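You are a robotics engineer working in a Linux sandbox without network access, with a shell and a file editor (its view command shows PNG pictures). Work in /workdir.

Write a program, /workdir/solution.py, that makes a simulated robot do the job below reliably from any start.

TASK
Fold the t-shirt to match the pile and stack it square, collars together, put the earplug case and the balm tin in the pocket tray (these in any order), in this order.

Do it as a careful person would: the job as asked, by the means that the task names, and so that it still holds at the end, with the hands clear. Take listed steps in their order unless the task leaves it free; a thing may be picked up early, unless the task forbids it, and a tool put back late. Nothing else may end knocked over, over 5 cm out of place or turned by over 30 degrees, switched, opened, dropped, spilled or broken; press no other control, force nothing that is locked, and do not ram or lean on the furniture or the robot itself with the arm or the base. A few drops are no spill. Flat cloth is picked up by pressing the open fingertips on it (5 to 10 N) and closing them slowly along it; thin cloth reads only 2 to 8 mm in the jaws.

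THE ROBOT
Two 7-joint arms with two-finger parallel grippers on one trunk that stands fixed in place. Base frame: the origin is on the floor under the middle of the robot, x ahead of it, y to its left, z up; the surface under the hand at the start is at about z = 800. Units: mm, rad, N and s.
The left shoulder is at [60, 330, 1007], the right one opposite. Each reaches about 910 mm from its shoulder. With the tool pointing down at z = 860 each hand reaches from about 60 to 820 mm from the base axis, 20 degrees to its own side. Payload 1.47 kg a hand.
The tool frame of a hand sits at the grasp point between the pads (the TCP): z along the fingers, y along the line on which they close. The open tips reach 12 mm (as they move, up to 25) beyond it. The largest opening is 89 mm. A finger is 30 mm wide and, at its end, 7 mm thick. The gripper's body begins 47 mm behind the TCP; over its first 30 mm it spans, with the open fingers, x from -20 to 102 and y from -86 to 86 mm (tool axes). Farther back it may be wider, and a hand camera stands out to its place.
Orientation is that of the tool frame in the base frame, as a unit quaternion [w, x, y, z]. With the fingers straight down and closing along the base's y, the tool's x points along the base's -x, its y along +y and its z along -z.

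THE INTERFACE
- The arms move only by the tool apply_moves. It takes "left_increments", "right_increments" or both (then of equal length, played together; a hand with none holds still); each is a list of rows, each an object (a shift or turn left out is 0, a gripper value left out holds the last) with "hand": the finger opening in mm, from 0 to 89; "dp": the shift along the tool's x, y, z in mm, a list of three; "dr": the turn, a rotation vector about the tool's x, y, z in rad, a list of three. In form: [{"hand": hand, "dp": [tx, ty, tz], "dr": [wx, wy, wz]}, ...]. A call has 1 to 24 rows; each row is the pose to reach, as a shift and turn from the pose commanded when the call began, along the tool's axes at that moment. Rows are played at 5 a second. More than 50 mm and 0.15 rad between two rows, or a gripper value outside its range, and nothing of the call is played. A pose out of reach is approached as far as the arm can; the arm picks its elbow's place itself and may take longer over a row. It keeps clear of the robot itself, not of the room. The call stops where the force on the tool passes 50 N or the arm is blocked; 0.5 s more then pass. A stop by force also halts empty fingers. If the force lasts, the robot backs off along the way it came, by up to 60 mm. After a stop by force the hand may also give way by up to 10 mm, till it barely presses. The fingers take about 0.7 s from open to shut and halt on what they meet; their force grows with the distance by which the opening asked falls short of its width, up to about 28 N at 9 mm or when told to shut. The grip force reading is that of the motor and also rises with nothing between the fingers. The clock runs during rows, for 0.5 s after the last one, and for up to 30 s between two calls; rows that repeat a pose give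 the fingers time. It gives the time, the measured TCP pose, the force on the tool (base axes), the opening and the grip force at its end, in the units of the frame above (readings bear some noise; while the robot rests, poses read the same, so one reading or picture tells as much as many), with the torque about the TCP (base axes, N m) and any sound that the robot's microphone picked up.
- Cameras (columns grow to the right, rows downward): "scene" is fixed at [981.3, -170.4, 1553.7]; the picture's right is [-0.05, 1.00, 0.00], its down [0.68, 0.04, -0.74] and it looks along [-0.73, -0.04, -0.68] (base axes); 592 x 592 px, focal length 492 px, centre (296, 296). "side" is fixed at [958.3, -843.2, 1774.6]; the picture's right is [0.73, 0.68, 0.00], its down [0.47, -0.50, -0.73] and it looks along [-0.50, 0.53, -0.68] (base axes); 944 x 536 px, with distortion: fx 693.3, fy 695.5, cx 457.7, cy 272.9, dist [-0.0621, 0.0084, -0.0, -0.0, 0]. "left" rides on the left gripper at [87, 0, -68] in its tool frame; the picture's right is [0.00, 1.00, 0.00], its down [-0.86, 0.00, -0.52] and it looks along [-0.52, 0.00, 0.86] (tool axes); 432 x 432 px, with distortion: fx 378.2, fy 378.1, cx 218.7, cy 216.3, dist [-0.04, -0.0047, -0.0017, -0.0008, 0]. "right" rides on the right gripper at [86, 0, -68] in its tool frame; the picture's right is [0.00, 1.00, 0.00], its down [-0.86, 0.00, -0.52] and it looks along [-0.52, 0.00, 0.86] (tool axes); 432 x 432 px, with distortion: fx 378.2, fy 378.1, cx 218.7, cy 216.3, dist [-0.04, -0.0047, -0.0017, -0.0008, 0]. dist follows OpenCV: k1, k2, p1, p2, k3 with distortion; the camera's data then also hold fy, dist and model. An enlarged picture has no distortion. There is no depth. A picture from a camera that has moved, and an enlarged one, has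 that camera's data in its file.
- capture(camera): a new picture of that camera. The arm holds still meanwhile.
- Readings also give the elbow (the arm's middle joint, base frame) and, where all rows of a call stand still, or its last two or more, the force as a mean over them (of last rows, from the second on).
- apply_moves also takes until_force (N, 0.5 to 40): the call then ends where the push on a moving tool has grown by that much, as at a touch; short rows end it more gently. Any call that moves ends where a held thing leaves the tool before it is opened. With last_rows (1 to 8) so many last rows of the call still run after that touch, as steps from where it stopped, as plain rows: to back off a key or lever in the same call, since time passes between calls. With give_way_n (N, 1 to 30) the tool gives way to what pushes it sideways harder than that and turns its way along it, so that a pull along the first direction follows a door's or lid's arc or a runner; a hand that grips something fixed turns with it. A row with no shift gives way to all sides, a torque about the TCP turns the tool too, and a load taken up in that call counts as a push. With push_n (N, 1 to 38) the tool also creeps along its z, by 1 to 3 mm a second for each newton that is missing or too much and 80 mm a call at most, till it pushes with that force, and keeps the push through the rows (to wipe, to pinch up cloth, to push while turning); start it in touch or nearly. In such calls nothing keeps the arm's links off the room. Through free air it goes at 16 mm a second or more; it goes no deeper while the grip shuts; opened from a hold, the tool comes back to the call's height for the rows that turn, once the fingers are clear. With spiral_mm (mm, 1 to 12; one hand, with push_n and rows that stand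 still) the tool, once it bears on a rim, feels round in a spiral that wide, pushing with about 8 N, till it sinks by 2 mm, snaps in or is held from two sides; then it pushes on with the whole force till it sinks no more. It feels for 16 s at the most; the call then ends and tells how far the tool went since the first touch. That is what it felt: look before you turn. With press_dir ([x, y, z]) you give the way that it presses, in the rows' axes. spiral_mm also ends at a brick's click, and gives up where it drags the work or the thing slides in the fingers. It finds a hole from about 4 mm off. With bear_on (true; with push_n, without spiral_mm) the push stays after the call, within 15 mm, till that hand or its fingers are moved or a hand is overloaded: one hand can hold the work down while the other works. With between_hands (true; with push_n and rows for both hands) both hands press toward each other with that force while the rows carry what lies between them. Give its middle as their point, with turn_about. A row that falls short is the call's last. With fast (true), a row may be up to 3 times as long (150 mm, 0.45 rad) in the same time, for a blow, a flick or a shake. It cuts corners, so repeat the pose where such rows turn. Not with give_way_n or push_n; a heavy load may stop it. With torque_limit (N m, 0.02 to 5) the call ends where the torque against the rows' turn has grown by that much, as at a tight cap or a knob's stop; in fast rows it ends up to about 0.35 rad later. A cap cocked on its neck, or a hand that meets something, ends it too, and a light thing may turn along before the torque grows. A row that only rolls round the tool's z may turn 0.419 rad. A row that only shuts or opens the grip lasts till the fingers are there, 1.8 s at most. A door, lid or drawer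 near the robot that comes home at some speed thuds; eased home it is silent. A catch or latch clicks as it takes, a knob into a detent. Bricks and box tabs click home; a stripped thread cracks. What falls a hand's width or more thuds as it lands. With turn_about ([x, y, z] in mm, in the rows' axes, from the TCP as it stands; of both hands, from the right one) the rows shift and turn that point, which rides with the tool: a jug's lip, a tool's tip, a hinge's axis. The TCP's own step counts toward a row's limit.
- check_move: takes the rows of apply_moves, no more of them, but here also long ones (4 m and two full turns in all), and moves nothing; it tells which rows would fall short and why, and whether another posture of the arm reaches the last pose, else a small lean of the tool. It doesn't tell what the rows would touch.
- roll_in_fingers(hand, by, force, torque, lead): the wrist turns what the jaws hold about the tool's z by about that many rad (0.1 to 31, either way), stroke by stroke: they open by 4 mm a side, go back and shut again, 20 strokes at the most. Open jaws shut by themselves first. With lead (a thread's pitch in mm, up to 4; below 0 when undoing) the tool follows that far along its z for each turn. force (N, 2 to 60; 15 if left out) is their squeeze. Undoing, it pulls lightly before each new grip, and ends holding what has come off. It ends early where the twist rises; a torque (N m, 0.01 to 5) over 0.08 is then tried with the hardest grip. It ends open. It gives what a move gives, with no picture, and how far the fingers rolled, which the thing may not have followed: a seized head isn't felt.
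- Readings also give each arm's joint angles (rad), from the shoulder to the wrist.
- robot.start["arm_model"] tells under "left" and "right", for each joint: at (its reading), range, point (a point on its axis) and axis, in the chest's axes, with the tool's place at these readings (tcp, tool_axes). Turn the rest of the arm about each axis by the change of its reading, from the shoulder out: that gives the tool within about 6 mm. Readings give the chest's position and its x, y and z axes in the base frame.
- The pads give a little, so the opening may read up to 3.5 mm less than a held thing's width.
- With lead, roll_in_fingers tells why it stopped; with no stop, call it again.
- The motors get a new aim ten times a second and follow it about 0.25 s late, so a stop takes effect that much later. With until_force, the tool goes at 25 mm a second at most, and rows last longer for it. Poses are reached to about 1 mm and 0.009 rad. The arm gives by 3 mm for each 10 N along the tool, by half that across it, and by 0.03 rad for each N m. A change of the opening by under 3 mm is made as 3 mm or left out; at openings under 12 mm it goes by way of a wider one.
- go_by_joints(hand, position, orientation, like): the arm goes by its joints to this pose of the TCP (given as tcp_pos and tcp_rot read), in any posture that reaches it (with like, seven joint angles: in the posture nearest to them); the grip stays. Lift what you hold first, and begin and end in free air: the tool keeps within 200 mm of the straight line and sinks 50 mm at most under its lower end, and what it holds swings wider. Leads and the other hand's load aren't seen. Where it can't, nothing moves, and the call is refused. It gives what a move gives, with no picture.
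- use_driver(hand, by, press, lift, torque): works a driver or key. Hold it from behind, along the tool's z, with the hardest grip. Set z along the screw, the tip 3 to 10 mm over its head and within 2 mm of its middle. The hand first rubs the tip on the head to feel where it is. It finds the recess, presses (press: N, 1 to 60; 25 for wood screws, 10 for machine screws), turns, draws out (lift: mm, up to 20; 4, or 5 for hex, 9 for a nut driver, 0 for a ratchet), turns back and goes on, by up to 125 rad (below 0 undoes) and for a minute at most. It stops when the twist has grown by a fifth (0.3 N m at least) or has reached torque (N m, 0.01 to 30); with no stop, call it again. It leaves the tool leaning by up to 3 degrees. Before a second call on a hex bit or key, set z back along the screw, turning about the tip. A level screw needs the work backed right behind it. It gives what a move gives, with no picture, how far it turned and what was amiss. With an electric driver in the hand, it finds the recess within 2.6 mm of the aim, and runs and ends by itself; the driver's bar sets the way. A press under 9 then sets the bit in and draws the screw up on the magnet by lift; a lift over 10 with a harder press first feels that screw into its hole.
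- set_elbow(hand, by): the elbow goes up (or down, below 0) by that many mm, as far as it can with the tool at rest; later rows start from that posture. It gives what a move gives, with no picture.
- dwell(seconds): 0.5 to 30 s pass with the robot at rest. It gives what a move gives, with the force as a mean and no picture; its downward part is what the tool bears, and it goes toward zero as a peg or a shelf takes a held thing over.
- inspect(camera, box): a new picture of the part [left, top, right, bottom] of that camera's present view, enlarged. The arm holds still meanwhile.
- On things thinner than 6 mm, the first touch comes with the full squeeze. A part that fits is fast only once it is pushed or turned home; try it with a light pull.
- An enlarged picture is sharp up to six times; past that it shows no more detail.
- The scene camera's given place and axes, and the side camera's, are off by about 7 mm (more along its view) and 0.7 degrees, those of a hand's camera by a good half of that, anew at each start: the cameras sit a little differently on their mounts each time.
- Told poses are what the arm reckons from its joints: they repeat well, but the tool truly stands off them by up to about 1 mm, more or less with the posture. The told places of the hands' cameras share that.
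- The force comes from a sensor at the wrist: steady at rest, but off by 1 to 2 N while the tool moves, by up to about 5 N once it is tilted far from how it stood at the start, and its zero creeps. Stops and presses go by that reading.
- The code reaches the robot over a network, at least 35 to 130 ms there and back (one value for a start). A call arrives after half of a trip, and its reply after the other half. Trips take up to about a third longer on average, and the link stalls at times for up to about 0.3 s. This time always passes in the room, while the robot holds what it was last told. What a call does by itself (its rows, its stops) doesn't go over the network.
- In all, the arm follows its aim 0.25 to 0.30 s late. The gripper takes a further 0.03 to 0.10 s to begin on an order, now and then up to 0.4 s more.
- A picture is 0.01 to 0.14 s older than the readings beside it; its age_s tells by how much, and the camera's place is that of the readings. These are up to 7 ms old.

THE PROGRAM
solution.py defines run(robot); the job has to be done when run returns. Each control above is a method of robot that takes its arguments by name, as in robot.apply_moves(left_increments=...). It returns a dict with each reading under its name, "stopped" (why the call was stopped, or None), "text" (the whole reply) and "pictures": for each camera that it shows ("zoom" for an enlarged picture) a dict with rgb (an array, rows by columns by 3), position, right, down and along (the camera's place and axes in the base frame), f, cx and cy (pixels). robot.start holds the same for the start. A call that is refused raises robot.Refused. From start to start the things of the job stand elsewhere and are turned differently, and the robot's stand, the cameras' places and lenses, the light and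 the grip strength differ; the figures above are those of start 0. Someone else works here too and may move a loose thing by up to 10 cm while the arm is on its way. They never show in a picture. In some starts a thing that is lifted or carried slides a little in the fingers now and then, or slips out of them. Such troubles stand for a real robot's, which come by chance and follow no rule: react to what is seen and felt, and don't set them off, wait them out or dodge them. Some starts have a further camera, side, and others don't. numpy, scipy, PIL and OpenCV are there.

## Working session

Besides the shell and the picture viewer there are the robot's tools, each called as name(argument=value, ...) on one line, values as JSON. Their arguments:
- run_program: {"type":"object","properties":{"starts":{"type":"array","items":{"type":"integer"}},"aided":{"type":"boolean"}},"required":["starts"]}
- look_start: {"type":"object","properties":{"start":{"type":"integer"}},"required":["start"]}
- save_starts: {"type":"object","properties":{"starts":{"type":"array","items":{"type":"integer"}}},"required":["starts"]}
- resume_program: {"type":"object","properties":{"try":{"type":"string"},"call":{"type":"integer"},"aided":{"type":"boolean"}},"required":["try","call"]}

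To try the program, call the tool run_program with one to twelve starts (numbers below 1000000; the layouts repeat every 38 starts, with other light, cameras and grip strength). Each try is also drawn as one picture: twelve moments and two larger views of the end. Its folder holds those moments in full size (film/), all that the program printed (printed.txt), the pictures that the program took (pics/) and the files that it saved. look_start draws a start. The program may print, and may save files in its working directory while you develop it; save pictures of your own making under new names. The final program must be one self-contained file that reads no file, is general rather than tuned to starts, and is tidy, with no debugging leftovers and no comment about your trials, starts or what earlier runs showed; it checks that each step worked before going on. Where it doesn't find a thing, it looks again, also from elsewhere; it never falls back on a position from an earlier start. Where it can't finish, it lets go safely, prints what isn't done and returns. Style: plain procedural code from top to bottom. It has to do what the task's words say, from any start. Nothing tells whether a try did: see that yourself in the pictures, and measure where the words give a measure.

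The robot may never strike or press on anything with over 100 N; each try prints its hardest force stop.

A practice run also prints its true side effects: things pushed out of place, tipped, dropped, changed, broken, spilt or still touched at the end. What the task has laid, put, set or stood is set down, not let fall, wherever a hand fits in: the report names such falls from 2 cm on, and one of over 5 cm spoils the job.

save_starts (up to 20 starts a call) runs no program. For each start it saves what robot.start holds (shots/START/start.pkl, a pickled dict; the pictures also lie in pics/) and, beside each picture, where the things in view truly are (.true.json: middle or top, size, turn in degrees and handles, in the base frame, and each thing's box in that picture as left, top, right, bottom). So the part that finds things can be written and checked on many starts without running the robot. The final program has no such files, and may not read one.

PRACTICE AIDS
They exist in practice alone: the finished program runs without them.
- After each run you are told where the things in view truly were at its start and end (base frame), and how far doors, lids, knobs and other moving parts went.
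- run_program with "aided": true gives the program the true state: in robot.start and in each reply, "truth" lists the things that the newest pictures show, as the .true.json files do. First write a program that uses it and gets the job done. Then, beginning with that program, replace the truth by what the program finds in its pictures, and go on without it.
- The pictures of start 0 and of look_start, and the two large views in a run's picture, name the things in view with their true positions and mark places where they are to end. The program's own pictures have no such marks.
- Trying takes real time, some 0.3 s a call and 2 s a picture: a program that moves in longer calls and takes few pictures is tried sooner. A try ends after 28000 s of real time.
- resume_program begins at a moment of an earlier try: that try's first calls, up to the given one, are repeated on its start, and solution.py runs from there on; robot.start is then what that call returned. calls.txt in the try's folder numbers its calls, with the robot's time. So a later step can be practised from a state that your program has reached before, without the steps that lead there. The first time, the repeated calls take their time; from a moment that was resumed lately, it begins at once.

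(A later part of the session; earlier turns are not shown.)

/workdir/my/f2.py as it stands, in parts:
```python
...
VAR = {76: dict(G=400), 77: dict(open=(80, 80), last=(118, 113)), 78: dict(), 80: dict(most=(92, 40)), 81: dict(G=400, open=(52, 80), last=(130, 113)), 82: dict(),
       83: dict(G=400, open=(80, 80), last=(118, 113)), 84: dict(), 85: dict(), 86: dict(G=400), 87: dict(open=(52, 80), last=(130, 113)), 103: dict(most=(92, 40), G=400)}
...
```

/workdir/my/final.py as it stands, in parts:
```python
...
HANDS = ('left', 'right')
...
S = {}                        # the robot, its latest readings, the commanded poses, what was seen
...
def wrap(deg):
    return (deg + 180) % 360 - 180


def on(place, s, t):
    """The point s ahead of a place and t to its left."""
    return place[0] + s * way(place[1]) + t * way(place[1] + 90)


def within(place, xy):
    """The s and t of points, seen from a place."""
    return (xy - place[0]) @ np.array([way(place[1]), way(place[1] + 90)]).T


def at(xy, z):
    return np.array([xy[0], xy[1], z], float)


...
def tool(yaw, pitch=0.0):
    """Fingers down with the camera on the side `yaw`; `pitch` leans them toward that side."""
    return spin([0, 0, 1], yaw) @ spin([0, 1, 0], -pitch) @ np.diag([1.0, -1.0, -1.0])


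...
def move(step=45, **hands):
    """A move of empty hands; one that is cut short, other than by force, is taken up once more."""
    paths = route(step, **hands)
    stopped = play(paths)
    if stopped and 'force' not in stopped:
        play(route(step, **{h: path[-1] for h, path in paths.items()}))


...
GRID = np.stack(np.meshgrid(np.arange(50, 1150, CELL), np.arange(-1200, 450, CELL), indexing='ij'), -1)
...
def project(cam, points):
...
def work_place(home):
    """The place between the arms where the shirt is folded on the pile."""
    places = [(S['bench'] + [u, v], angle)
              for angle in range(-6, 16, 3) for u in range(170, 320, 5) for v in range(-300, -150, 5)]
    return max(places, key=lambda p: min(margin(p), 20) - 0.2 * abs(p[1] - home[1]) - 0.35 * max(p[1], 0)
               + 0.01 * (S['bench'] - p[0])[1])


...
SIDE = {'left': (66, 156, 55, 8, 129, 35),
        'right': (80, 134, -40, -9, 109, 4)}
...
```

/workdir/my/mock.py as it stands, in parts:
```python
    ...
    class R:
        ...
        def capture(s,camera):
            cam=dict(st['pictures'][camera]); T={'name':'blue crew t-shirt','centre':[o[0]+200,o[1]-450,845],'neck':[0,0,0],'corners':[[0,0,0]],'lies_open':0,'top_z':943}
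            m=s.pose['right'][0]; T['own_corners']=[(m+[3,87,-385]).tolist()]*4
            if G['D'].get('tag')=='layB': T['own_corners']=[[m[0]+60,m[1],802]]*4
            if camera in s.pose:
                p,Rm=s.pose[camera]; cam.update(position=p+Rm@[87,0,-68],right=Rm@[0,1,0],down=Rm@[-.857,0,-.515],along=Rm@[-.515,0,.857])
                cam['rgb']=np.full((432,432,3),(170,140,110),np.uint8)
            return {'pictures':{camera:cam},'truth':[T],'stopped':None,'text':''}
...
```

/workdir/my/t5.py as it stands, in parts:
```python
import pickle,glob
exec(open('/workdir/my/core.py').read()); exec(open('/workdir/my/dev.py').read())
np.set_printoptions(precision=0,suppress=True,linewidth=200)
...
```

```bash
cd /workdir; cat my/mock.py; echo ------; cat my/stubs.py; echo -----; cat my/pk.py; echo ----; cat my/sum.sh; echo ---; cat my/ob.py
```

```text
import warnings; warnings.simplefilter('ignore')
import sys, os, pickle, numpy as np, cv2, shutil
from scipy.spatial.transform import Rotation
src=open(sys.argv[1]).read()
F={}; exec(open('/workdir/my/arm.py').read(),F)
X=np.array([75,75,72,56,40,53,46,45,51,27,73,52,37,20,16,-23,30.])
def one(k):
    G={}; d=f'/tmp/mock/m_start{k}'; shutil.rmtree(d,ignore_errors=True); os.makedirs(d); os.chdir(d); exec(src,G)
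    st=pickle.load(open(f'/workdir/shots/{k%38}/start.pkl','rb')); S=G['S']; way=G['way']; F['load_arms'](st)
    o=np.array(G['DRILL'][k%38])-[480.,0]
    ik=F['ik']
    class R:
        class Refused(Exception): pass
        def __init__(s):
            s.start=st; s.t=0; s.pose={}; s.gap={'left':89,'right':89}; s.q={}; s.worst={}; s.floor=806
            for h in ('left','right'):
                q=st[h+'_tcp_rot']; s.pose[h]=(np.array(st[h+'_tcp_pos']),Rotation.from_quat([*q[1:],q[0]]).as_matrix()); s.q[h]=np.array(st[h+'_joint angles'])
        def reply(s,stop=None):
            r={'time':s.t,'stopped':stop,'text':''}
            for h,(p,Rm) in s.pose.items():
                q=Rotation.from_matrix(Rm).as_quat(); low=(p+Rm[:,2]*G['tip'](s.gap[h]))[2]-15*abs(Rm[2,0])
                floor=802 if G['D'].get('tag')=='home' else 846 if G['D'].get('tag','')[:4] in ('tuck','jfol') or (h=='left' and G['D'].get('tag')=='lay2') else 806
                r.update({h+'_tcp_pos':p.tolist(),h+'_tcp_rot':[q[3],*q[:3]],h+'_force':[0,0,max(0,floor-low)*3],h+'_finger_gap':max(s.gap[h],4),h+'_grip_force':0,h+'_joint angles':s.q[h].tolist()})
            return r
        def warn(s,key,v,msg):
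            key=(G['D'].get('tag'),key)
            if key not in s.worst or v>s.worst[key][0]: s.worst[key]=(v,msg)
        def check(s):
            fr={h:F['frames'](h,s.q[h]) for h in s.q}; H={}
            for h,(p,Rm) in s.pose.items():
                x=G['stretch'](h,p,Rm)
                if x>640: s.warn('reach '+h,x,'%.0f at %s'%(x,p.round()))
                er=np.linalg.norm(fr[h]['T']-p)
                if er>9: s.warn('err '+h,er,'%.0f at %s'%(er,p.round()))
                lim=F['S']['arm'][h]['limits']; m=np.minimum(s.q[h]-lim[:,0],lim[:,1]-s.q[h])
                if m.min()<0.05: s.warn('limit '+h,-m.min(),'j%d %.2f at %s'%(m.argmin()+1,s.q[h][m.argmin()],p.round()))
                w=45+s.gap[h]/2; loc=[[a,b,c] for a in (-20,20) for b in (-w,0,w) for c in (-47,-77,-110)]+[[a,b,c] for a in (50,102) for b in (-25,25) for c in (-55,-85,-115)]+[[a,b,c] for a in (-45,45) for b in (-45,45) for c in (-160,-210,-260)]+[[0,0,0],[0,0,20]]
                P=p+np.array(loc)@Rm.T; H[h]=P
                u=P[:,0]-o[0]; v=P[:,1]-o[1]; rad=np.where(u<480,4,35)
                dd=np.hypot(np.hypot(v,P[:,2]-1007)-rad,np.maximum(430-u,0)); dd=np.minimum(dd,np.sqrt(np.maximum(545-u,0)**2+np.maximum(abs(v)-38,0)**2+np.maximum(P[:,2]-1000,0)**2))
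                if dd.min()<40: s.warn('drill '+h,-dd.min(),'%.0f at %s'%(dd.min(),p.round()))
                if P[:-2,2].min()<830: s.warn('table '+h,-P[:-2,2].min(),'%.0f at %s'%(P[:-2,2].min(),p.round()))
                C,r=F['caps'](fr[h],X); low=(C[3:7,:,2].min(1)-r[3:7]).min()
                if low<860: s.warn('link low '+h,-low,'%.0f at %s'%(low,p.round()))
                own=F['clear'](fr[h],fr[h],X)[6:,:2].min()
                if own<25: s.warn('own base '+h,-own,'%.0f at %s'%(own,p.round()))
            D=F['clear'](fr['left'],fr['right'],X); i,j=np.unravel_index(D.argmin(),D.shape)
            if D.min()<35: s.warn('arms',-D.min(),'%.0f %s-%s at %s %s q %s'%(D.min(),F['NAMES'][i],F['NAMES'][j],s.pose['left'][0].round(),s.pose['right'][0].round(),s.q['right'].round(1).tolist()))
            hh=np.linalg.norm(H['left'][:,None]-H['right'][None],axis=-1).min()
            if hh<50: s.warn('hands',-hh,'%.0f at %s %s'%(hh,s.pose['left'][0].round(),s.pose['right'][0].round()))
        def apply_moves(s,**kw):
            base=dict(s.pose); n=0; stop=None
            for i in range(max(len(v) for k,v in kw.items() if k.endswith('increments'))):
                for h in ('left','right'):
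                    if h+'_increments' not in kw: continue
                    rows=kw[h+'_increments']; assert len(rows)<=24; r=rows[i]; p0,R0=base[h]
                    p=p0+R0@r['dp']; Rm=R0@Rotation.from_rotvec(r['dr']).as_matrix()
                    assert np.linalg.norm(p-s.pose[h][0])<=50 and G['angle_between'](Rm,s.pose[h][1])<=0.15
                    s.pose[h]=(p,Rm); s.gap[h]=r.get('hand',s.gap[h]); assert 0<=s.gap[h]<=89
                    s.q[h]=ik(h,s.q[h],p,Rm,4)
                s.t+=0.2; s.check()
                if 'until_force' in kw and G['D']['tag'] in ('spread','lay2') and np.linalg.norm(s.pose['left'][0]-s.pose['right'][0])>(708 if G['D']['tag']=='spread' else 414): stop='touch'; break
            s.t+=0.6; return s.reply(stop)
        def go_by_joints(s,hand,position,orientation,like=None):
            s.pose[hand]=(np.array(position),Rotation.from_quat([*orientation[1:],orientation[0]]).as_matrix()); s.q[hand]=ik(hand,np.array(like),*s.pose[hand],20); s.t+=3; s.check(); return s.reply()
        def dwell(s,seconds): s.t+=seconds; return s.reply()
        def capture(s,camera):
            cam=dict(st['pictures'][camera]); T={'name':'blue crew t-shirt','centre':[o[0]+200,o[1]-450,845],'neck':[0,0,0],'corners':[[0,0,0]],'lies_open':0,'top_z':943}
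            m=s.pose['right'][0]; T['own_corners']=[(m+[3,87,-385]).tolist()]*4
            if G['D'].get('tag')=='layB': T['own_corners']=[[m[0]+60,m[1],802]]*4
            if camera in s.pose:
                p,Rm=s.pose[camera]; cam.update(position=p+Rm@[87,0,-68],right=Rm@[0,1,0],down=Rm@[-.857,0,-.515],along=Rm@[-.515,0,.857])
                cam['rgb']=np.full((432,432,3),(170,140,110),np.uint8)
            return {'pictures':{camera:cam},'truth':[T],'stopped':None,'text':''}
    r=R()
    exec(open('/workdir/my/stubs.py').read(),G)
    try: G['run'](r)
    except SystemExit: pass
    L=open('log.txt').read()
    print(k,G['DRILL'][k%38],'t=%.0f'%r.t,L[L.index('home'):].split('\n')[0] if 'home' in L else '',*[f'\n   {a} {b[1]}' for a,b in r.worst.items()], L[L.index('Traceback'):] if 'Traceback' in L else '', L[L.index('TROUBLE'):][:100] if 'TROUBLE' in L else '',flush=True)
for k in sys.argv[2:]: one(int(k))
------
_n = [0]
_rng = np.random.default_rng(start_no())
_o = np.array(DRILL[start_no() % 38]) - [480., 0]
_home = (_o + [251 + _rng.uniform(-25, 25), -685 + _rng.uniform(-25, 25)], _rng.uniform(-14, 14))
_things = {'tray': (_o + [_rng.uniform(73, 123), _rng.uniform(100, 160)], -90 + _rng.uniform(-15, 15)), 'tin': (_o + [_rng.uniform(200, 254), _rng.uniform(17, 82)], 0.), 'case': (_o + [_rng.uniform(187, 253), _rng.uniform(115, 180)], -90 + _rng.uniform(-25, 25))}
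def true_pile(): return None
def find(name, cam): return _things[name]
def table_corner(cam, tray): return _o + [0, 252]
_sd = set_down
def set_down(xy, R, floor):
    _sd(xy, R, floor); _things[D['tag'][3:]] = (xy, 0.); return True
_gap = gap
def gap(h): return {'puttin': 46, 'putcase': 42.9}.get(D['tag'], _gap(h))
def emblem(cams, z, near, radius=0):
    g = work_place(_home)
    if D['tag'] == 'survey': return _home
    if D['tag'] == 'fetch': return np.array([(g[0][0] + _home[0][0]) / 2, _o[1] - 340]), g[1] - 5
    if D['tag'] == 'place': return g
    return None
def plan_view(cams, z):
    c = np.zeros(GRID.shape[:2], np.int8)
    if D['tag'] == 'heap': c[np.linalg.norm(GRID - _o - [170, -140], axis=-1) < 100] = 1
    return None, c
def hanging_corner(cam): return np.zeros(2)
def measure_flat(pile, chord):
    look_down(on(chord, -130, 0), 640, pile[1])
    return on(chord, -155, 205), on(chord, -155, -200), pile[1], 205
if os.environ.get('ONLY'):
    def run(robot):
        begin(robot); P = {**BASE, **eval(os.environ['ONLY'])}; S['origin'] = _o; pile = work_place(_home); log('home', pile[0] - _o, pile[1])
        swing_to('left', [400, 160, 1080], tool(-60, 20)); swing_to('right', at(on(pile, -30, -40), 1230), tool(0, 30))
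        side_folds(pile, (on(pile, 0, -60), pile[1]), on(pile, SPINE, -60), P)
-----
# pk.py out cols glob-tag run... : plan views in the true pile's frame with the pile's outline
import sys,glob,pickle,os,re
exec(open('/workdir/my/core.py').read())
from PIL import Image
out,cols,pat,z=sys.argv[1],int(sys.argv[2]),sys.argv[3],float(sys.argv[4]); W=float(os.environ.get('W',200)); ims=[]
for run in sys.argv[5:]:
    fs=sorted(glob.glob(f'{run}/{pat}.pkl')); allf=sorted(glob.glob(f'{run}/p*.pkl'))
    if not fs: continue
    f=fs[int(os.environ.get('I',0))]; pile=None
    for g in allf:
        if g>f and pile and 'home' in g: break
        t=sorted([(x['centre'][2],x['centre'][:2],x['yaw']) for x in pickle.load(open(g,'rb'))['truth'] or [] if 'folded' in x['name']])
        if t and t[-1][0]>822: pile=(np.array(t[-1][1]),wrap(t[-1][2]+90))
        if g>=f and 'home' in f: break
    c=pickle.load(open(f,'rb')); res=float(os.environ.get('RES',1.05))
    s,t=np.meshgrid(np.arange(240,-240,-res),np.arange(W,-W,-res),indexing='ij')
    G=pile[0]+s[...,None]*way(pile[1])+t[...,None]*way(pile[1]+90)
    im=cv2.remap(c['rgb'],project(c,np.dstack([G,np.full_like(s,z)])).astype(np.float32),None,cv2.INTER_CUBIC)
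    im=np.clip(255*(im/max(np.percentile(im,97),1))**0.8,0,255).astype(np.uint8)
    P=lambda s,t:(int((W-t)/res),int((240-s)/res))
    for a in (-1,1):
        for b in (-1,1):
            cv2.line(im,P(186*a,143*b),P(156*a,143*b),(255,0,0),1); cv2.line(im,P(186*a,143*b),P(186*a,113*b),(255,0,0),1)
        cv2.line(im,P(15,143*a),P(-15,143*a),(255,0,0),1); cv2.line(im,P(186*a,15),P(186*a,-15),(255,0,0),1)
    cv2.putText(im,run.split('start')[1],(3,15),0,0.6,(255,255,0),2); ims.append(im)
while len(ims)%cols: ims.append(ims[0]*0)
Image.fromarray(np.vstack([np.hstack(ims[i:i+cols]) for i in range(0,len(ims),cols)])).save(out)
----
b=$1; shift; for k in "$@"; do echo "$k $(grep -h 'top .* far\|FREE\|TROUBLE\|TOP emb' runs/${b}_start$k/log.txt | tail -n +2 | cut -d']' -f2- | sed 's/array//g; s/np.float64//; s/own.*//; s/[ ][ ]*/ /g; s/\.,/,/g; s/\.\]/]/g; s/[()]//g; s/top_z//; s/corners//; s/TOP emblem/e/' | tr '\n' ' ')"; done
---
import sys,glob,pickle,numpy as np,cv2
from PIL import Image
out,cols,pat,idx=sys.argv[1],int(sys.argv[2]),sys.argv[3],int(sys.argv[4]); ims=[]
for run in sys.argv[5:]:
    fs=sorted(glob.glob(f'{run}/{pat}.pkl'))
    if len(fs)<=idx or not fs: continue
    im=pickle.load(open(fs[idx],'rb'))['rgb']
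    im=np.clip(255*(im/max(np.percentile(im,97),1))**0.8,0,255).astype(np.uint8)
    im=cv2.resize(im,(432,432)) if im.shape[0]!=432 else im
    cv2.putText(im,run.split('start')[1],(3,15),0,0.6,(255,255,0),2); ims.append(im)
while len(ims)%cols: ims.append(ims[0]*0)
Image.fromarray(np.vstack([np.hstack(ims[i:i+cols]) for i in range(0,len(ims),cols)])).save(out)
```

```bash
cd /workdir; cat my/dev.py | head -150; echo; wc -l my/f2.py; tail -120 my/f2.py
```

```text
import os, pickle, time
np.set_printoptions(precision=0, suppress=True, linewidth=200)
DRILL = {0:(737,-40),1:(737,-90),2:(687,-40),3:(787,10),4:(787,-40),5:(787,10),6:(737,-140),7:(787,-90),8:(837,-190),9:(837,-40),10:(737,-190),11:(787,-190),12:(687,-40),13:(837,-190),14:(737,10),15:(837,-40),16:(787,-40),17:(737,-90),18:(787,-190),19:(787,-190),20:(737,-90),21:(737,-40),22:(837,-190),23:(687,-40),24:(787,-140),25:(787,-140),26:(787,-40),27:(687,10),28:(787,-140),29:(737,-140),30:(837,-90),31:(687,-40),32:(737,-140),33:(787,-40),34:(737,-140),35:(787,-40),36:(787,-140),37:(787,-190)}
D = {'n': 0, 't0': time.time(), 'calls': 0}
def start_no(): return int(os.getcwd().split('start')[-1])
def log(*a):
    with open('log.txt', 'a') as f: print('[%.0f %.1f]' % (time.time() - D['t0'], S['now']['time'] if 'now' in S else 0), *a, file=f)
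def trace(r):
    extra = [l.strip()[:160] for l in r['text'].split('\n') if 'reach' in l or 'sound' in l or 'short' in l]
    log('   ', *['%s%s F%s g%.1f' % (h[0], np.array(r[h + '_tcp_pos']), np.array(r[h + '_force']), r[h + '_finger_gap']) for h in HANDS], r['stopped'] or '', *extra)
def keep(r, key, name):
    cam = {k: (np.asarray(v, float) if k in ('position', 'right', 'down', 'along') else v) for k, v in r['pictures'][key].items()}
    cam['cx'], cam['cy'] = np.array([cam['cx'], cam['cy']]) + S.get('skew', {}).get(name, 0)
    D['n'] += 1; D['truth'] = r.get('truth')
    d = dict(cam, truth=r.get('truth'), readings={k: v for k, v in S['now'].items() if k not in ('pictures', 'arm_model')})
    pickle.dump(d, open('p%02d_%s_%s.pkl' % (D['n'], D.get('tag', ''), name), 'wb'))
    return cam
def photo(camera): return keep(S['robot'].capture(camera=camera), camera, camera)
def zoom(camera, box): return keep(S['robot'].inspect(camera=camera, box=[int(b) for b in box]), 'zoom', 'z' + camera)
def truth(name='blue crew t-shirt'):
    for t in D.get('truth') or []:
        if t['name'] == name: return t
def shirt(cam=None):
    if cam: photo(cam)
    for c in ('scene', 'left', 'right'):
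        if truth() is None: photo(c)
    t = truth(); log('truth', {k: t[k] for k in ('centre', 'own_corners', 'neck', 'lies_open', 'top_z')}); return t
def stage(tag): D['tag'] = tag; log('=====', tag)
def begin(robot):
    S['skew'] = {}
    S['robot'] = robot; note(robot.start, True); load_arms(robot.start); D['truth'] = robot.start.get('truth')
def true_pile():
    t = sorted([(x['centre'][2], x['centre'][:2], x['yaw']) for x in D['truth'] or [] if 'folded' in x['name']])
    if t: log('SLABS', [(np.array(a[1]) - S['origin'], wrap(a[2] + 90)) for a in t])
    return (np.array(t[-1][1]), wrap(t[-1][2] + 90)) if t and t[-1][0] > 822 else None
def versus(name, value, true):
    log('VS', name, value, 'err', None if true is None or value is None else np.array(value) - np.array(true)[:len(value)])
def tshirt(key):
    t = truth()
    return None if t is None else np.array(t[key])

361 my/f2.py
    cam = look_down(on(pile, -30, 0), height, 0)
    t = shirt(); true_pile(); log('rel pile', [within(pile, np.array(c[:2])) for c in t['own_corners'] + [t['neck']]], 'corners', [within(pile, np.array(c[:2])) for c in t.get('corners', [])])
    e = emblem([cam], z, pile[0], 150)
    log('TOP emblem', e and (within(pile, e[0]), round(e[1] - pile[1], 1)))
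    return e


def report(pile, tag):
    t = shirt('scene'); log(tag, 'top_z', t['top_z'], 'corners', [np.r_[within(pile, np.array(c[:2])), c[2] - PILE_TOP] for c in t['corners']], 'own', [np.r_[within(pile, np.array(c[:2])), c[2] - PILE_TOP] for c in t['own_corners']], 'gaps', gap('left'), gap('right'))


def side_folds(pile, e, spine, P):
    stage('jfold')
    back = within(e, spine)[0]; top = 180 - back
    s = {'left': back + P['near'], 'right': back + P['far'] + 352 - max(top, 345)}
    log('top %.0f' % top, 'far %.0f' % (s['right'] - back))
    opening = dict(zip(HANDS, P['open']))
    pinch(P['press'], P['out'], **{h: (on(e, s[h], P['W']), PILE_TOP + 5, e[1], 8 * (h == 'left'), opening[h]) for h in HANDS})
    turn = spin([0, 0, 1], pile[1] - e[1]); R = {h: turn @ S[h][1] for h in HANDS}
    s = {h: s[h] - (back + 180) / 2 + k * P['taut'] + P['shift'] for h, k in (('left', -1), ('right', 1))}
    def pose(h, t, g, tilt):
        tips = at(on(pile, s[h], t), PILE_TOP + g + (80 - opening[h]) / 2 * (g > 200))
        def cost(a):
            Q = trail(pile[1] + 90, a) @ R[h]
            return abs(a - tilt) + 4 * max(stretch(h, tips - 18 * Q[:, 2], Q) - REACH + 3, 0)
        more = min(range(int(tilt), P['most'][0]) if h == 'left' else range(-P['most'][1], int(tilt) + 1), key=cost); Q = trail(pile[1] + 90, more) @ R[h]
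        L = lean(h, tips - 18 * Q[:, 2], Q)
        if h == 'right' or t < -130: log(h[0], 't%.0f g%.0f tilt %.0f lean %.0f' % (t, g, more, np.degrees(angle_between(Q, L))))
        return tips - 18 * L[:, 2], L
    def go(*w): return {h: [pose(h, x[k], g, tilt[k]) for x, g, tilt in w] for k, h in enumerate(HANDS)}
    t0 = within(pile, on(e, 0, P['W']))[1]
    L, V, K, G, high = P['tiltL'], P['away'], P['K'], P['G'], P['high']
    t1 = min(high - G, 120); apex, mid = (K - G) / 2 - P['over'], (K + G) / 2
    for limit in np.arange(apex, -90, 3):
        if stretch('left', *holding(on(pile, s['left'], limit), PILE_TOP + mid, lean('left', at(on(pile, s['left'], limit), PILE_TOP + mid), trail(pile[1] + 90, 90) @ R['left']))) <= REACH - 3: break
    log('G', G, 'apex', apex, 'left limit', limit)
    carry(32, True, **go(((t0, t0), 70, (25, 0)), ((t0, t0), 300, (L, V / 2)), ((t1, t1), 430, (L, V)), ((t1, t1), high, (L, V))))
    report(pile, 'HANG'); photo('left'); photo('right')
    carry(P['speed'], True, **go(((t1, t1), G + t1, (L, V)), ((430 - G, 430 - G), 430, (L, V)), ((335 - G, 335 - G), 335, (L, V)), ((limit, apex), mid, (L, V))))
    knee = mid - 28; a, b = P['last']
    carry(P['speed'], True, **go(((K - knee, K - knee), knee, (L, V)), ((K - 168, K - 168), 168, (45, V / 2)), ((a - 55, b - 55), 72, (40, 0)), ((a, b), 25, (35, P['tiltR']))))
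    let_go('left', 'right', opening=35)
    clear_view(pile)
    top = measure_top(pile, PILE_TOP + 14, 480); report(pile, 'FREE')
    move(right=(at(on(pile, -70, -250), 1030), tool(pile[1] + 80, 15), 89)); photo('right')
    return top


def shove(pile, goal, most=260):
    ds, dt = within(pile, goal[0]); turn = wrap(goal[1] - pile[1])
    share = min(1, most / np.hypot(ds, dt))
    normal, depth, span = (-90, 143, 125) if -dt > ds else (0, 186, 85)
    slant = np.clip(wrap(heading([ds, dt]) - normal), -20, 20); length = share * (np.array([ds, dt]) @ way(normal + slant))
    arm = 200 ** 2 * np.radians(turn * share) / length
    across = np.clip(-arm - depth * np.tan(np.radians(slant)), -span, span)
    turn = np.degrees((-across - depth * np.tan(np.radians(slant))) * length / 200 ** 2)
    start = (pile[0], pile[1] + normal); end = (pile[0] + length * way(start[1] + slant), start[1] + turn)
    def fingers(across): return [on(start, -depth - s, across + t) for s in (0, 20, 42) for t in (-52, -44, 44, 52)]
    across += max(range(-40, 41, 5), key=lambda d: min(room(fingers(across + d), S['seen']), 6) - abs(d) / 100)
    log('shove', 'len %.0f slant %.0f turn %.1f across %.0f room %.0f' % (length, slant, turn, across, room(fingers(across), S['seen'])))
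    def pose(frame, back, z):
        R = tool(frame[1] + 180, -10)
        return fingers_on(on(frame, -depth - 15 - back, across), z, R, 89), R
    p, R = pose(start, 20, TABLE + 3)
    swing_to('right', p + [0, 0, 170], R)
    carry(right=[(p + [0, 0, 90], R, 89), (p + [0, 0, 42], R)])
    if play(route(10, right=(p, R)), until_force=5)['stopped']: log('LANDED', S['right'][0] - p)
    carry(8, right=pose(start, -4, TABLE + 3))
    carry(22, right=pose(end, 0, TABLE + 3))
    move(right=[pose(end, 14, TABLE + 8), pose(end, 20, TABLE + 150)])
    return end[0], end[1] - normal


def push_home(pile, home, top):
    stage('home')
    move(left=LEFT_REST)
    offset = (within(top, pile[0]), pile[1] - top[1]) if top else None
    for k in range(5):
        ds, dt = within(pile, home[0])
        if max(ds, -dt) < 9: break
        d = home[0] - pile[0]
        goal = (home[0] + ([-4, 25] if -dt > 120 else [0, 0]), home[1])
        guess = shove(pile, goal)
        e = emblem([look_down(on(guess, -30, 0), 480)], PILE_TOP + 14, guess[0], 200); t = true_pile()
        pile = (on(e, *offset[0]), e[1] + offset[1]) if e and offset else t or guess
        log('shove err', within(guess, pile[0]), '%.1f' % (pile[1] - guess[1]), 'home off', pile[0] - home[0], '%.1f' % (pile[1] - home[1]), 'vs truth', t and within(t, pile[0]))
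    shirt()
    move(right=(at(pile[0] + [-40, 260], 960), tool(-80, 55), 89)); photo('right')
    move(right=([400, -520, 1150], tool(0, 10)))


BASE = dict(end=130, push=33, tilt=15, open=(66, 80), press=9, W=143, near=24, far=278, last=(124, 113), taut=1, shift=3, tiltR=4, tiltL=55, away=-40, out=0.9, speed=30, high=535, home=False, G=412, K=133, over=25, most=(92, 85))
VAR = {76: dict(G=400), 77: dict(open=(80, 80), last=(118, 113)), 78: dict(), 80: dict(most=(92, 40)), 81: dict(G=400, open=(52, 80), last=(130, 113)), 82: dict(),
       83: dict(G=400, open=(80, 80), last=(118, 113)), 84: dict(), 85: dict(), 86: dict(G=400), 87: dict(open=(52, 80), last=(130, 113)), 103: dict(most=(92, 40), G=400)}
def run(robot):
    begin(robot); k = start_no(); P = {**BASE, **VAR.get(k, {})}; log(k, P)
    try:
        home = survey()
        goal = work_place(home); log('home', home[0] - S['origin'], '%.1f' % home[1], 'goal', goal[0] - S['origin'], goal[1], 'margin %.0f' % margin(goal))
        pile = fetch(home, goal, P)
        take_heap(pile)
        pile = place_pile(pile, goal, P)
        air_grab()
        second_cuff(pile, P)
        chord = lay_by_cuffs(pile, P)
        spine = cross_fold(pile, *measure_flat(pile, chord), P)
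        e = measure_top(pile, PILE_TOP + 4, 620) or (on(pile, 0, -60), pile[1])
        try: top = side_folds(pile, e, spine, P)
        except Trouble as e:
            log('TROUBLE', e); let_go('left', 'right'); clear_view(pile); top = measure_top(pile, PILE_TOP + 14)
        if not P['home']: raise SystemExit
        try: push_home(pile, home, top)
        except Trouble as e:
            log('TROUBLE', e); move(right=[(S['right'][0] + [0, 0, 150], None), ([400, -520, 1150], tool(0, 10))])
        put_away('tin'); put_away('case')
    except (Trouble, robot.Refused) as e:
        log('TROUBLE', e); photo('scene'); photo('left'); photo('right')
    except Exception:
        import traceback; log(traceback.format_exc())
    raise SystemExit
```

```bash
cd /workdir; sed -n 372,425p my/final.py
cat > my/wrap.py <<'EOF'


# ================================================================ development wrapper
import os, pickle, time
np.set_printoptions(precision=0, suppress=True, linewidth=220)
D = {'n': 0, 't0': time.time(), 'tag': 'start'}
def start_no(): return int(os.getcwd().split('start')[-1])
def log(*a):
    with open('log.txt', 'a') as f: print('[%.0f %.1f]' % (time.time() - D['t0'], S['now']['time'] if 'now' in S else 0), *a, file=f)
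_note = note
def note(reply, resync=False):
    _note(reply, resync); r = reply
    extra = [l.strip()[:160] for l in r['text'].split('\n') if 'reach' in l or 'sound' in l or 'short' in l]
    log('   ', *['%s%s F%s g%.1f' % (h[0], np.array(r[h + '_tcp_pos']), np.array(r[h + '_force']), r[h + '_finger_gap']) for h in HANDS], r.get('stopped') or '', *extra)
    return reply
def photo(h):
    r = S['robot'].capture(camera=h); cam = dict(r['pictures'][h])
    cam.update({key: np.asarray(cam[key], float) for key in ('position', 'right', 'down', 'along')})
    cam['cx'], cam['cy'] = np.array([cam['cx'], cam['cy']]) + S['skew'].get(h, 0)
    D['n'] += 1; D['truth'] = r.get('truth')
    pickle.dump(dict(cam, truth=r.get('truth'), readings={k: v for k, v in S['now'].items() if k not in ('pictures', 'arm_model')}), open('p%02d_%s_%s.pkl' % (D['n'], D['tag'], h), 'wb'))
    return cam
def truth(name='blue crew t-shirt'):
    for t in D.get('truth') or []:
        if t['name'] == name: return t
def true_pile():
    t = sorted([(x['centre'][2], x['centre'][:2], x['yaw']) for x in D.get('truth') or [] if 'folded' in x['name']])
    return (np.array(t[-1][1]), wrap(t[-1][2] + 90)) if t and t[-1][0] > 822 else None
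def report(tag):
    t, pile = truth(), true_pile()
    slabs = sorted([(x['centre'][2], x['centre'][:2], x['yaw']) for x in D.get('truth') or [] if 'folded' in x['name']])
    if t and pile:
        log(tag, 'top_z', t['top_z'], 'corners', *[within(pile, np.array(c[:2])) for c in t['corners']], 'neck', within(pile, np.array(t['neck'][:2])),
            'lower slab', within(pile, np.array(slabs[0][1])), '%.1f' % (slabs[0][2] - slabs[-1][2]))
def short(v):
    if isinstance(v, (tuple, list)): return '(' + ' '.join(map(short, v)) + ')'
    return '%.1f' % v if isinstance(v, (float, np.floating)) else str(v)
def staged(name, tag):
    f = globals()[name]
    def g(*a):
        D['tag'] = tag + (a[0] if tag == 'put' else ''); log('=====', D['tag'])
        r = f(*a); log('RESULT', name, short(r), 'true pile', short(true_pile()))
        if tag in ('lay2', 'jfold', 'home', 'check'): report('STATE ' + tag)
        if tag in ('jfold', 'home') and not os.environ.get('MOCK'): extra(tag, a, r)
        return r
    globals()[name] = g
def extra(tag, a, r):
    if tag == 'home':
        pile = r[0]; D['tag'] = 'low'
        move(right=(at(pile[0] + [-40, 260], 960), tool(-80, 55), 89)); photo('right'); move(right=(S['right'][0] + [0, 0, 150], None))
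for _n, _t in dict(survey='survey', fetch='fetch', take_heap='heap', place_pile='place', first_cuff='air', second_cuff='layB', lay_by_cuffs='spread', measure_flat='flat',
                   cross_fold='lay2', side_folds='jfold', push_home='home', is_square='check', put_away='put', give_up='giveup').items(): staged(_n, _t)
_run = run
def run(robot):
    exec(VAR.get(start_no(), ''), globals()); log(start_no(), VAR.get(start_no(), ''))
    try: _run(robot)
    except Exception:
        import traceback; log(traceback.format_exc())
    raise SystemExit
def print(*a, file=None, _p=print):
    _p(*a, file=file)
    if file is None: log('PRINT', *a)
EOF
sed -e "s/G\['DRILL'\]\[k%38\]/DRILLS[k%38]/g; s/L\[L.index('home'):\].split('\\\\n')\[0\] if 'home' in L else ''/[l for l in L.split('\\\\n') if 'PRINT' in l]/; s#/workdir/my/stubs.py#/workdir/my/stubs2.py#" my/mock.py > my/mock2.py
python3 - <<'EOF'
s=open('/workdir/my/mock2.py').read()
d=[l for l in open('/workdir/my/dev.py') if l.startswith('DRILL')][0].replace('DRILL','DRILLS',1)
s=s.replace("src=open(sys.argv[1]).read()", d+"os.environ['MOCK']='1'\nsrc=open(sys.argv[1]).read()").replace("    r=R()\n","    r=R(); G['DRILLS']=DRILLS\n")
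open('/workdir/my/mock2.py','w').write(s)
EOF
cat > my/stubs2.py <<'EOF'
_rng = np.random.default_rng(start_no())
_o = np.array(DRILLS[start_no() % 38]) - [480., 0]
_home = (_o + [251 + _rng.uniform(-25, 25), -685 + _rng.uniform(-25, 25)], _rng.uniform(-14, 14))
_things = {'tray': (_o + [_rng.uniform(73, 123), _rng.uniform(100, 160)], -90 + _rng.uniform(-15, 15)), 'tin': (_o + [_rng.uniform(200, 254), _rng.uniform(17, 82)], 0.), 'case': (_o + [_rng.uniform(187, 253), _rng.uniform(115, 180)], -90 + _rng.uniform(-25, 25))}
_st = {}
def true_pile(): return None
def find(name, cam): return _things[name]
def bench_corner(cam, tray): return _o + [0, 252]
_sd = set_down
def set_down(xy, R, floor):
    _sd(xy, R, floor); _things[D['tag'][3:]] = (xy, 0.); return True
_gap = gap
def gap(h): return {'puttin': 46, 'putcase': 42.9}.get(D['tag'], _gap(h))
def emblem(cam, z, near, radius=0):
    if 'g' not in _st and 'bench' in S: _st['g'] = work_place(_home)
    g = _st['g']
    if D['tag'] == 'survey': return _home
    if D['tag'] == 'fetch': return np.array([(g[0][0] + _home[0][0]) / 2, _o[1] - 340]), g[1] - 5
    if D['tag'] in ('place', 'jfold'): return g
    if D['tag'] == 'lay2': return on(g, 0, -66), g[1]
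    return near, _home[1]
def plan_view(cams, z):
    c = np.zeros(GRID.shape[:2], np.int8)
    if D['tag'] == 'heap': c[np.linalg.norm(GRID - _o - [170, -140], axis=-1) < 100] = 1
    if D['tag'] == 'layB': c[np.linalg.norm(GRID - _st['g'][0] - [0, -250], axis=-1) < 70] = 1
    if D['tag'] == 'flat':
        s, t = np.moveaxis(within(_st['cuffs'], GRID), -1, 0); c[(s < 30) & (s > -600) & (abs(t) < 228)] = 1
    if D['tag'] == 'check':
        s, t = np.moveaxis(within(_home, GRID), -1, 0); c[(abs(s) < 186) & (abs(t) < 143)] = 1
    return None, c
_lbc = lay_by_cuffs
def lay_by_cuffs(pile):
    _st['cuffs'] = _lbc(pile); return _st['cuffs']
def hanging_corners(cam): return [project(cam, S['right'][0] + [-13, 65, -396])]
EOF
echo "VAR = {}" > my/var.py; cat my/final.py my/wrap.py my/var.py > /tmp/dev.py; time python3 my/mock2.py /tmp/dev.py 0 3 8 12
```

```text
    mask = ((b - r > 0.06 * (b + r) + 2) & (b > g)).astype(np.uint8)
    return cv2.morphologyEx(mask, cv2.MORPH_OPEN, np.ones((3, 3), np.uint8))


def unhidden(cam):
    """The pixels of a hand camera that the open fingers leave free."""
    free = np.ones(cam['rgb'].shape[:2], np.uint8)
    free[:3] = free[-3:] = free[:, :3] = free[:, -3:] = 0
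    finger = np.array([[0, 268], [48, 268], [104, 345], [92, 432], [0, 432]])
    cv2.fillPoly(free, [finger, finger * [-1, 1] + [432, 0]], 0)
    return free


def look_down(xy, height, yaw=None, h='right'):
    """A picture from straight above xy, or from as near to that as the arm gets."""
    yaw = np.clip(heading(from_shoulder(h, xy)), -60, 60) if yaw is None else yaw
    for short in range(0, 500, 20):
        R = tool(yaw, 31 + np.degrees(np.arctan2(short, height)))
        p = at(xy - short * way(yaw), TABLE + height) - R @ [87, 0, -68]
        if stretch(h, p, R) <= REACH:
            break
    move(**{h: (p, R, 89)})
    if np.abs(np.array(S['now'][h + '_joint angles']) - plain_posture(h, p, R, 0)).max() > 0.7:
        swing_to(h, p, R)
    return photo(h)


def plan_view(cam, z):
    """A picture laid on the plane at height z: its colours, and 1 for cloth, 0 for none, -1 for unseen."""
    uv = project(cam, np.dstack([GRID, np.full(GRID.shape[:2], z)])).astype(np.float32)
    seen = cv2.remap(unhidden(cam), uv, None, cv2.INTER_NEAREST) > 0
    rgb = cv2.remap(cam['rgb'], uv, None, cv2.INTER_LINEAR) * seen[..., None]
    cloth = blue(rgb)
    for outline in cv2.findContours(cloth, cv2.RETR_LIST, cv2.CHAIN_APPROX_SIMPLE)[0]:
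        if cv2.contourArea(outline) * CELL ** 2 < 12000:
            cv2.drawContours(cloth, [outline], -1, 1, -1)
    return rgb, np.where(seen, cloth.astype(np.int8), -1)


def sample(view, xy):
    i = np.clip(np.rint((xy - GRID[0, 0]) / CELL).astype(int), 0, np.array(GRID.shape[:2]) - 1)
    return view[i[..., 0], i[..., 1]]


def rim(cloth, origin, outward, across, near, far):
    """For each offset `across` (to the left of `outward`): how far out the cloth ends, or nan."""
    steps = np.arange(near, far, 1.0)
    seen = sample(cloth, origin + across[:, None, None] * way(outward + 90) + steps[None, :, None] * way(outward))
    end = np.argmax(seen != 1, axis=1)
    return np.where((end > 0) & (seen[np.arange(len(across)), end] == 0), steps[end] - 0.5, np.nan)


def edge(cloth, origin, outward, span, near, far):
    """The straight edge that ends the cloth that way, as a point on it and its normal; or None."""
All done.
0 (737, -40) t=267 ['[5 267.4] PRINT All done.']  
All done.
3 (787, 10) t=266 ['[5 266.4] PRINT All done.']  
Stopped: the case does not get into the tray
Not done: the earplug case in the tray
8 (837, -190) t=329 ['[5 327.4] PRINT Stopped: the case does not get into the tray', '[5 329.0] PRINT Not done: the earplug case in the tray']  
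All done.
12 (687, -40) t=267 ['[5 266.8] PRINT All done.'] 
   ('lay2', 'err right') 11 at [ 597. -394. 1150.] 
   ('jfold', 'arms') 29 j7-fore2 at [ 348. -241.  920.] [ 588. -226.  914.] q [-0.5, 0.4, 0.8, 1.8, -0.3, 1.1, 0.3] 
   ('home', 'drill right') 18 at [ 577. -114.  907.]  
real	0m21.119s
user	0m21.011s
sys	0m0.212s
```

```bash
cd /workdir; sed -i "s/'putcase': 42.9}/'putcase': 43.0 + (0.5 if _st.get('w', 36) > 40 else -0.5)}/" my/stubs2.py; cat >> my/stubs2.py <<'EOF'
_gf = grasp_for
def grasp_for(name, seen):
    r = _gf(name, seen); _st['w'] = r[1]; return r
EOF
(python3 my/mock2.py /tmp/dev.py $(seq 0 18) > /tmp/a.txt &  python3 my/mock2.py /tmp/dev.py $(seq 19 37) > /tmp/b.txt; wait); cat /tmp/a.txt /tmp/b.txt | grep -v '^All done' | sed "s/\['\[.*PRINT All done.'\]//"
```

```text
0 (737, -40) t=267   
1 (737, -90) t=275  
   ('home', 'drill right') 31 at [ 569. -143.  907.]  
2 (687, -40) t=268  
   ('jfold', 'arms') 29 j7-fore2 at [ 348. -241.  920.] [ 588. -226.  914.] q [-0.5, 0.4, 0.8, 1.8, -0.3, 1.1, 0.3] 
   ('home', 'drill right') 25 at [ 546. -119.  907.]  
3 (787, 10) t=266   
4 (787, -40) t=268   
5 (787, 10) t=251   
6 (737, -140) t=276   
7 (787, -90) t=276   
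8 (837, -190) t=269   
9 (837, -40) t=275   
10 (737, -190) t=280   
11 (787, -190) t=276  
   ('jfold', 'arms') 32 j7-fore2 at [ 340. -280.  920.] [ 580. -302.  914.] q [-0.7, 0.3, 0.8, 1.9, -0.3, 1.0, 0.2]  
12 (687, -40) t=267  
   ('lay2', 'err right') 11 at [ 597. -394. 1150.] 
   ('jfold', 'arms') 29 j7-fore2 at [ 348. -241.  920.] [ 588. -226.  914.] q [-0.5, 0.4, 0.8, 1.8, -0.3, 1.1, 0.3] 
   ('home', 'drill right') 18 at [ 577. -114.  907.]  
13 (837, -190) t=269   
14 (737, 10) t=265   
15 (837, -40) t=275   
16 (787, -40) t=269   
17 (737, -90) t=277   
18 (787, -190) t=276  
   ('jfold', 'arms') 32 j7-fore2 at [ 340. -280.  920.] [ 580. -302.  914.] q [-0.7, 0.3, 0.8, 1.9, -0.3, 1.0, 0.2]  
19 (787, -190) t=276  
   ('jfold', 'arms') 32 j7-fore2 at [ 340. -280.  920.] [ 580. -302.  914.] q [-0.7, 0.3, 0.8, 1.9, -0.3, 1.0, 0.2]  
20 (737, -90) t=266  
   ('home', 'drill right') 29 at [ 572. -143.  907.]  
21 (737, -40) t=269   
22 (837, -190) t=270   
23 (687, -40) t=266  
   ('lay2', 'err right') 11 at [ 597. -394. 1150.] 
   ('jfold', 'arms') 29 j7-fore2 at [ 348. -241.  920.] [ 588. -226.  914.] q [-0.5, 0.4, 0.8, 1.8, -0.3, 1.1, 0.3] 
   ('home', 'drill right') 19 at [ 573. -115.  907.]  
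24 (787, -140) t=277   
25 (787, -140) t=275   
26 (787, -40) t=267   
27 (687, 10) t=266  
   ('jfold', 'arms') 33 j7-fore2 at [ 348. -226.  920.] [ 588. -211.  914.] q [-0.5, 0.4, 0.8, 1.8, -0.3, 1.1, 0.3] 
   ('home', 'drill right') 36 at [576. -99. 817.]  
28 (787, -140) t=276   
29 (737, -140) t=276   
30 (837, -90) t=266   
31 (687, -40) t=269  
   ('jfold', 'arms') 29 j7-fore2 at [ 348. -241.  920.] [ 588. -226.  914.] q [-0.5, 0.4, 0.8, 1.8, -0.3, 1.1, 0.3] 
   ('home', 'drill right') 28 at [ 540. -120.  907.]  
32 (737, -140) t=276   
33 (787, -40) t=267   
34 (737, -140) t=275   
35 (787, -40) t=276   
36 (787, -140) t=276   
37 (787, -190) t=279  
   ('jfold', 'arms') 32 j7-fore2 at [ 340. -280.  920.] [ 580. -302.  914.] q [-0.7, 0.3, 0.8, 1.9, -0.3, 1.0, 0.2]  
```

```bash
cd /workdir; cat > my/var.py <<'EOF'
_a = "DOWN = 424"
_b = "SIDE['left'] = (66, 156, 55, 15, 129, 35)"
_c = "SIDE['left'] = (66, 156, 55, 1, 129, 35); SIDE['right'] = (80, 134, -40, -2, 109, 4)"
VAR = {154: _a, 160: _a, 166: _a, 182: _a, 155: _b, 176: _b, 161: _c, 179: _c}
EOF
cat my/final.py my/wrap.py my/var.py > solution.py
```

```text
(no output)
```

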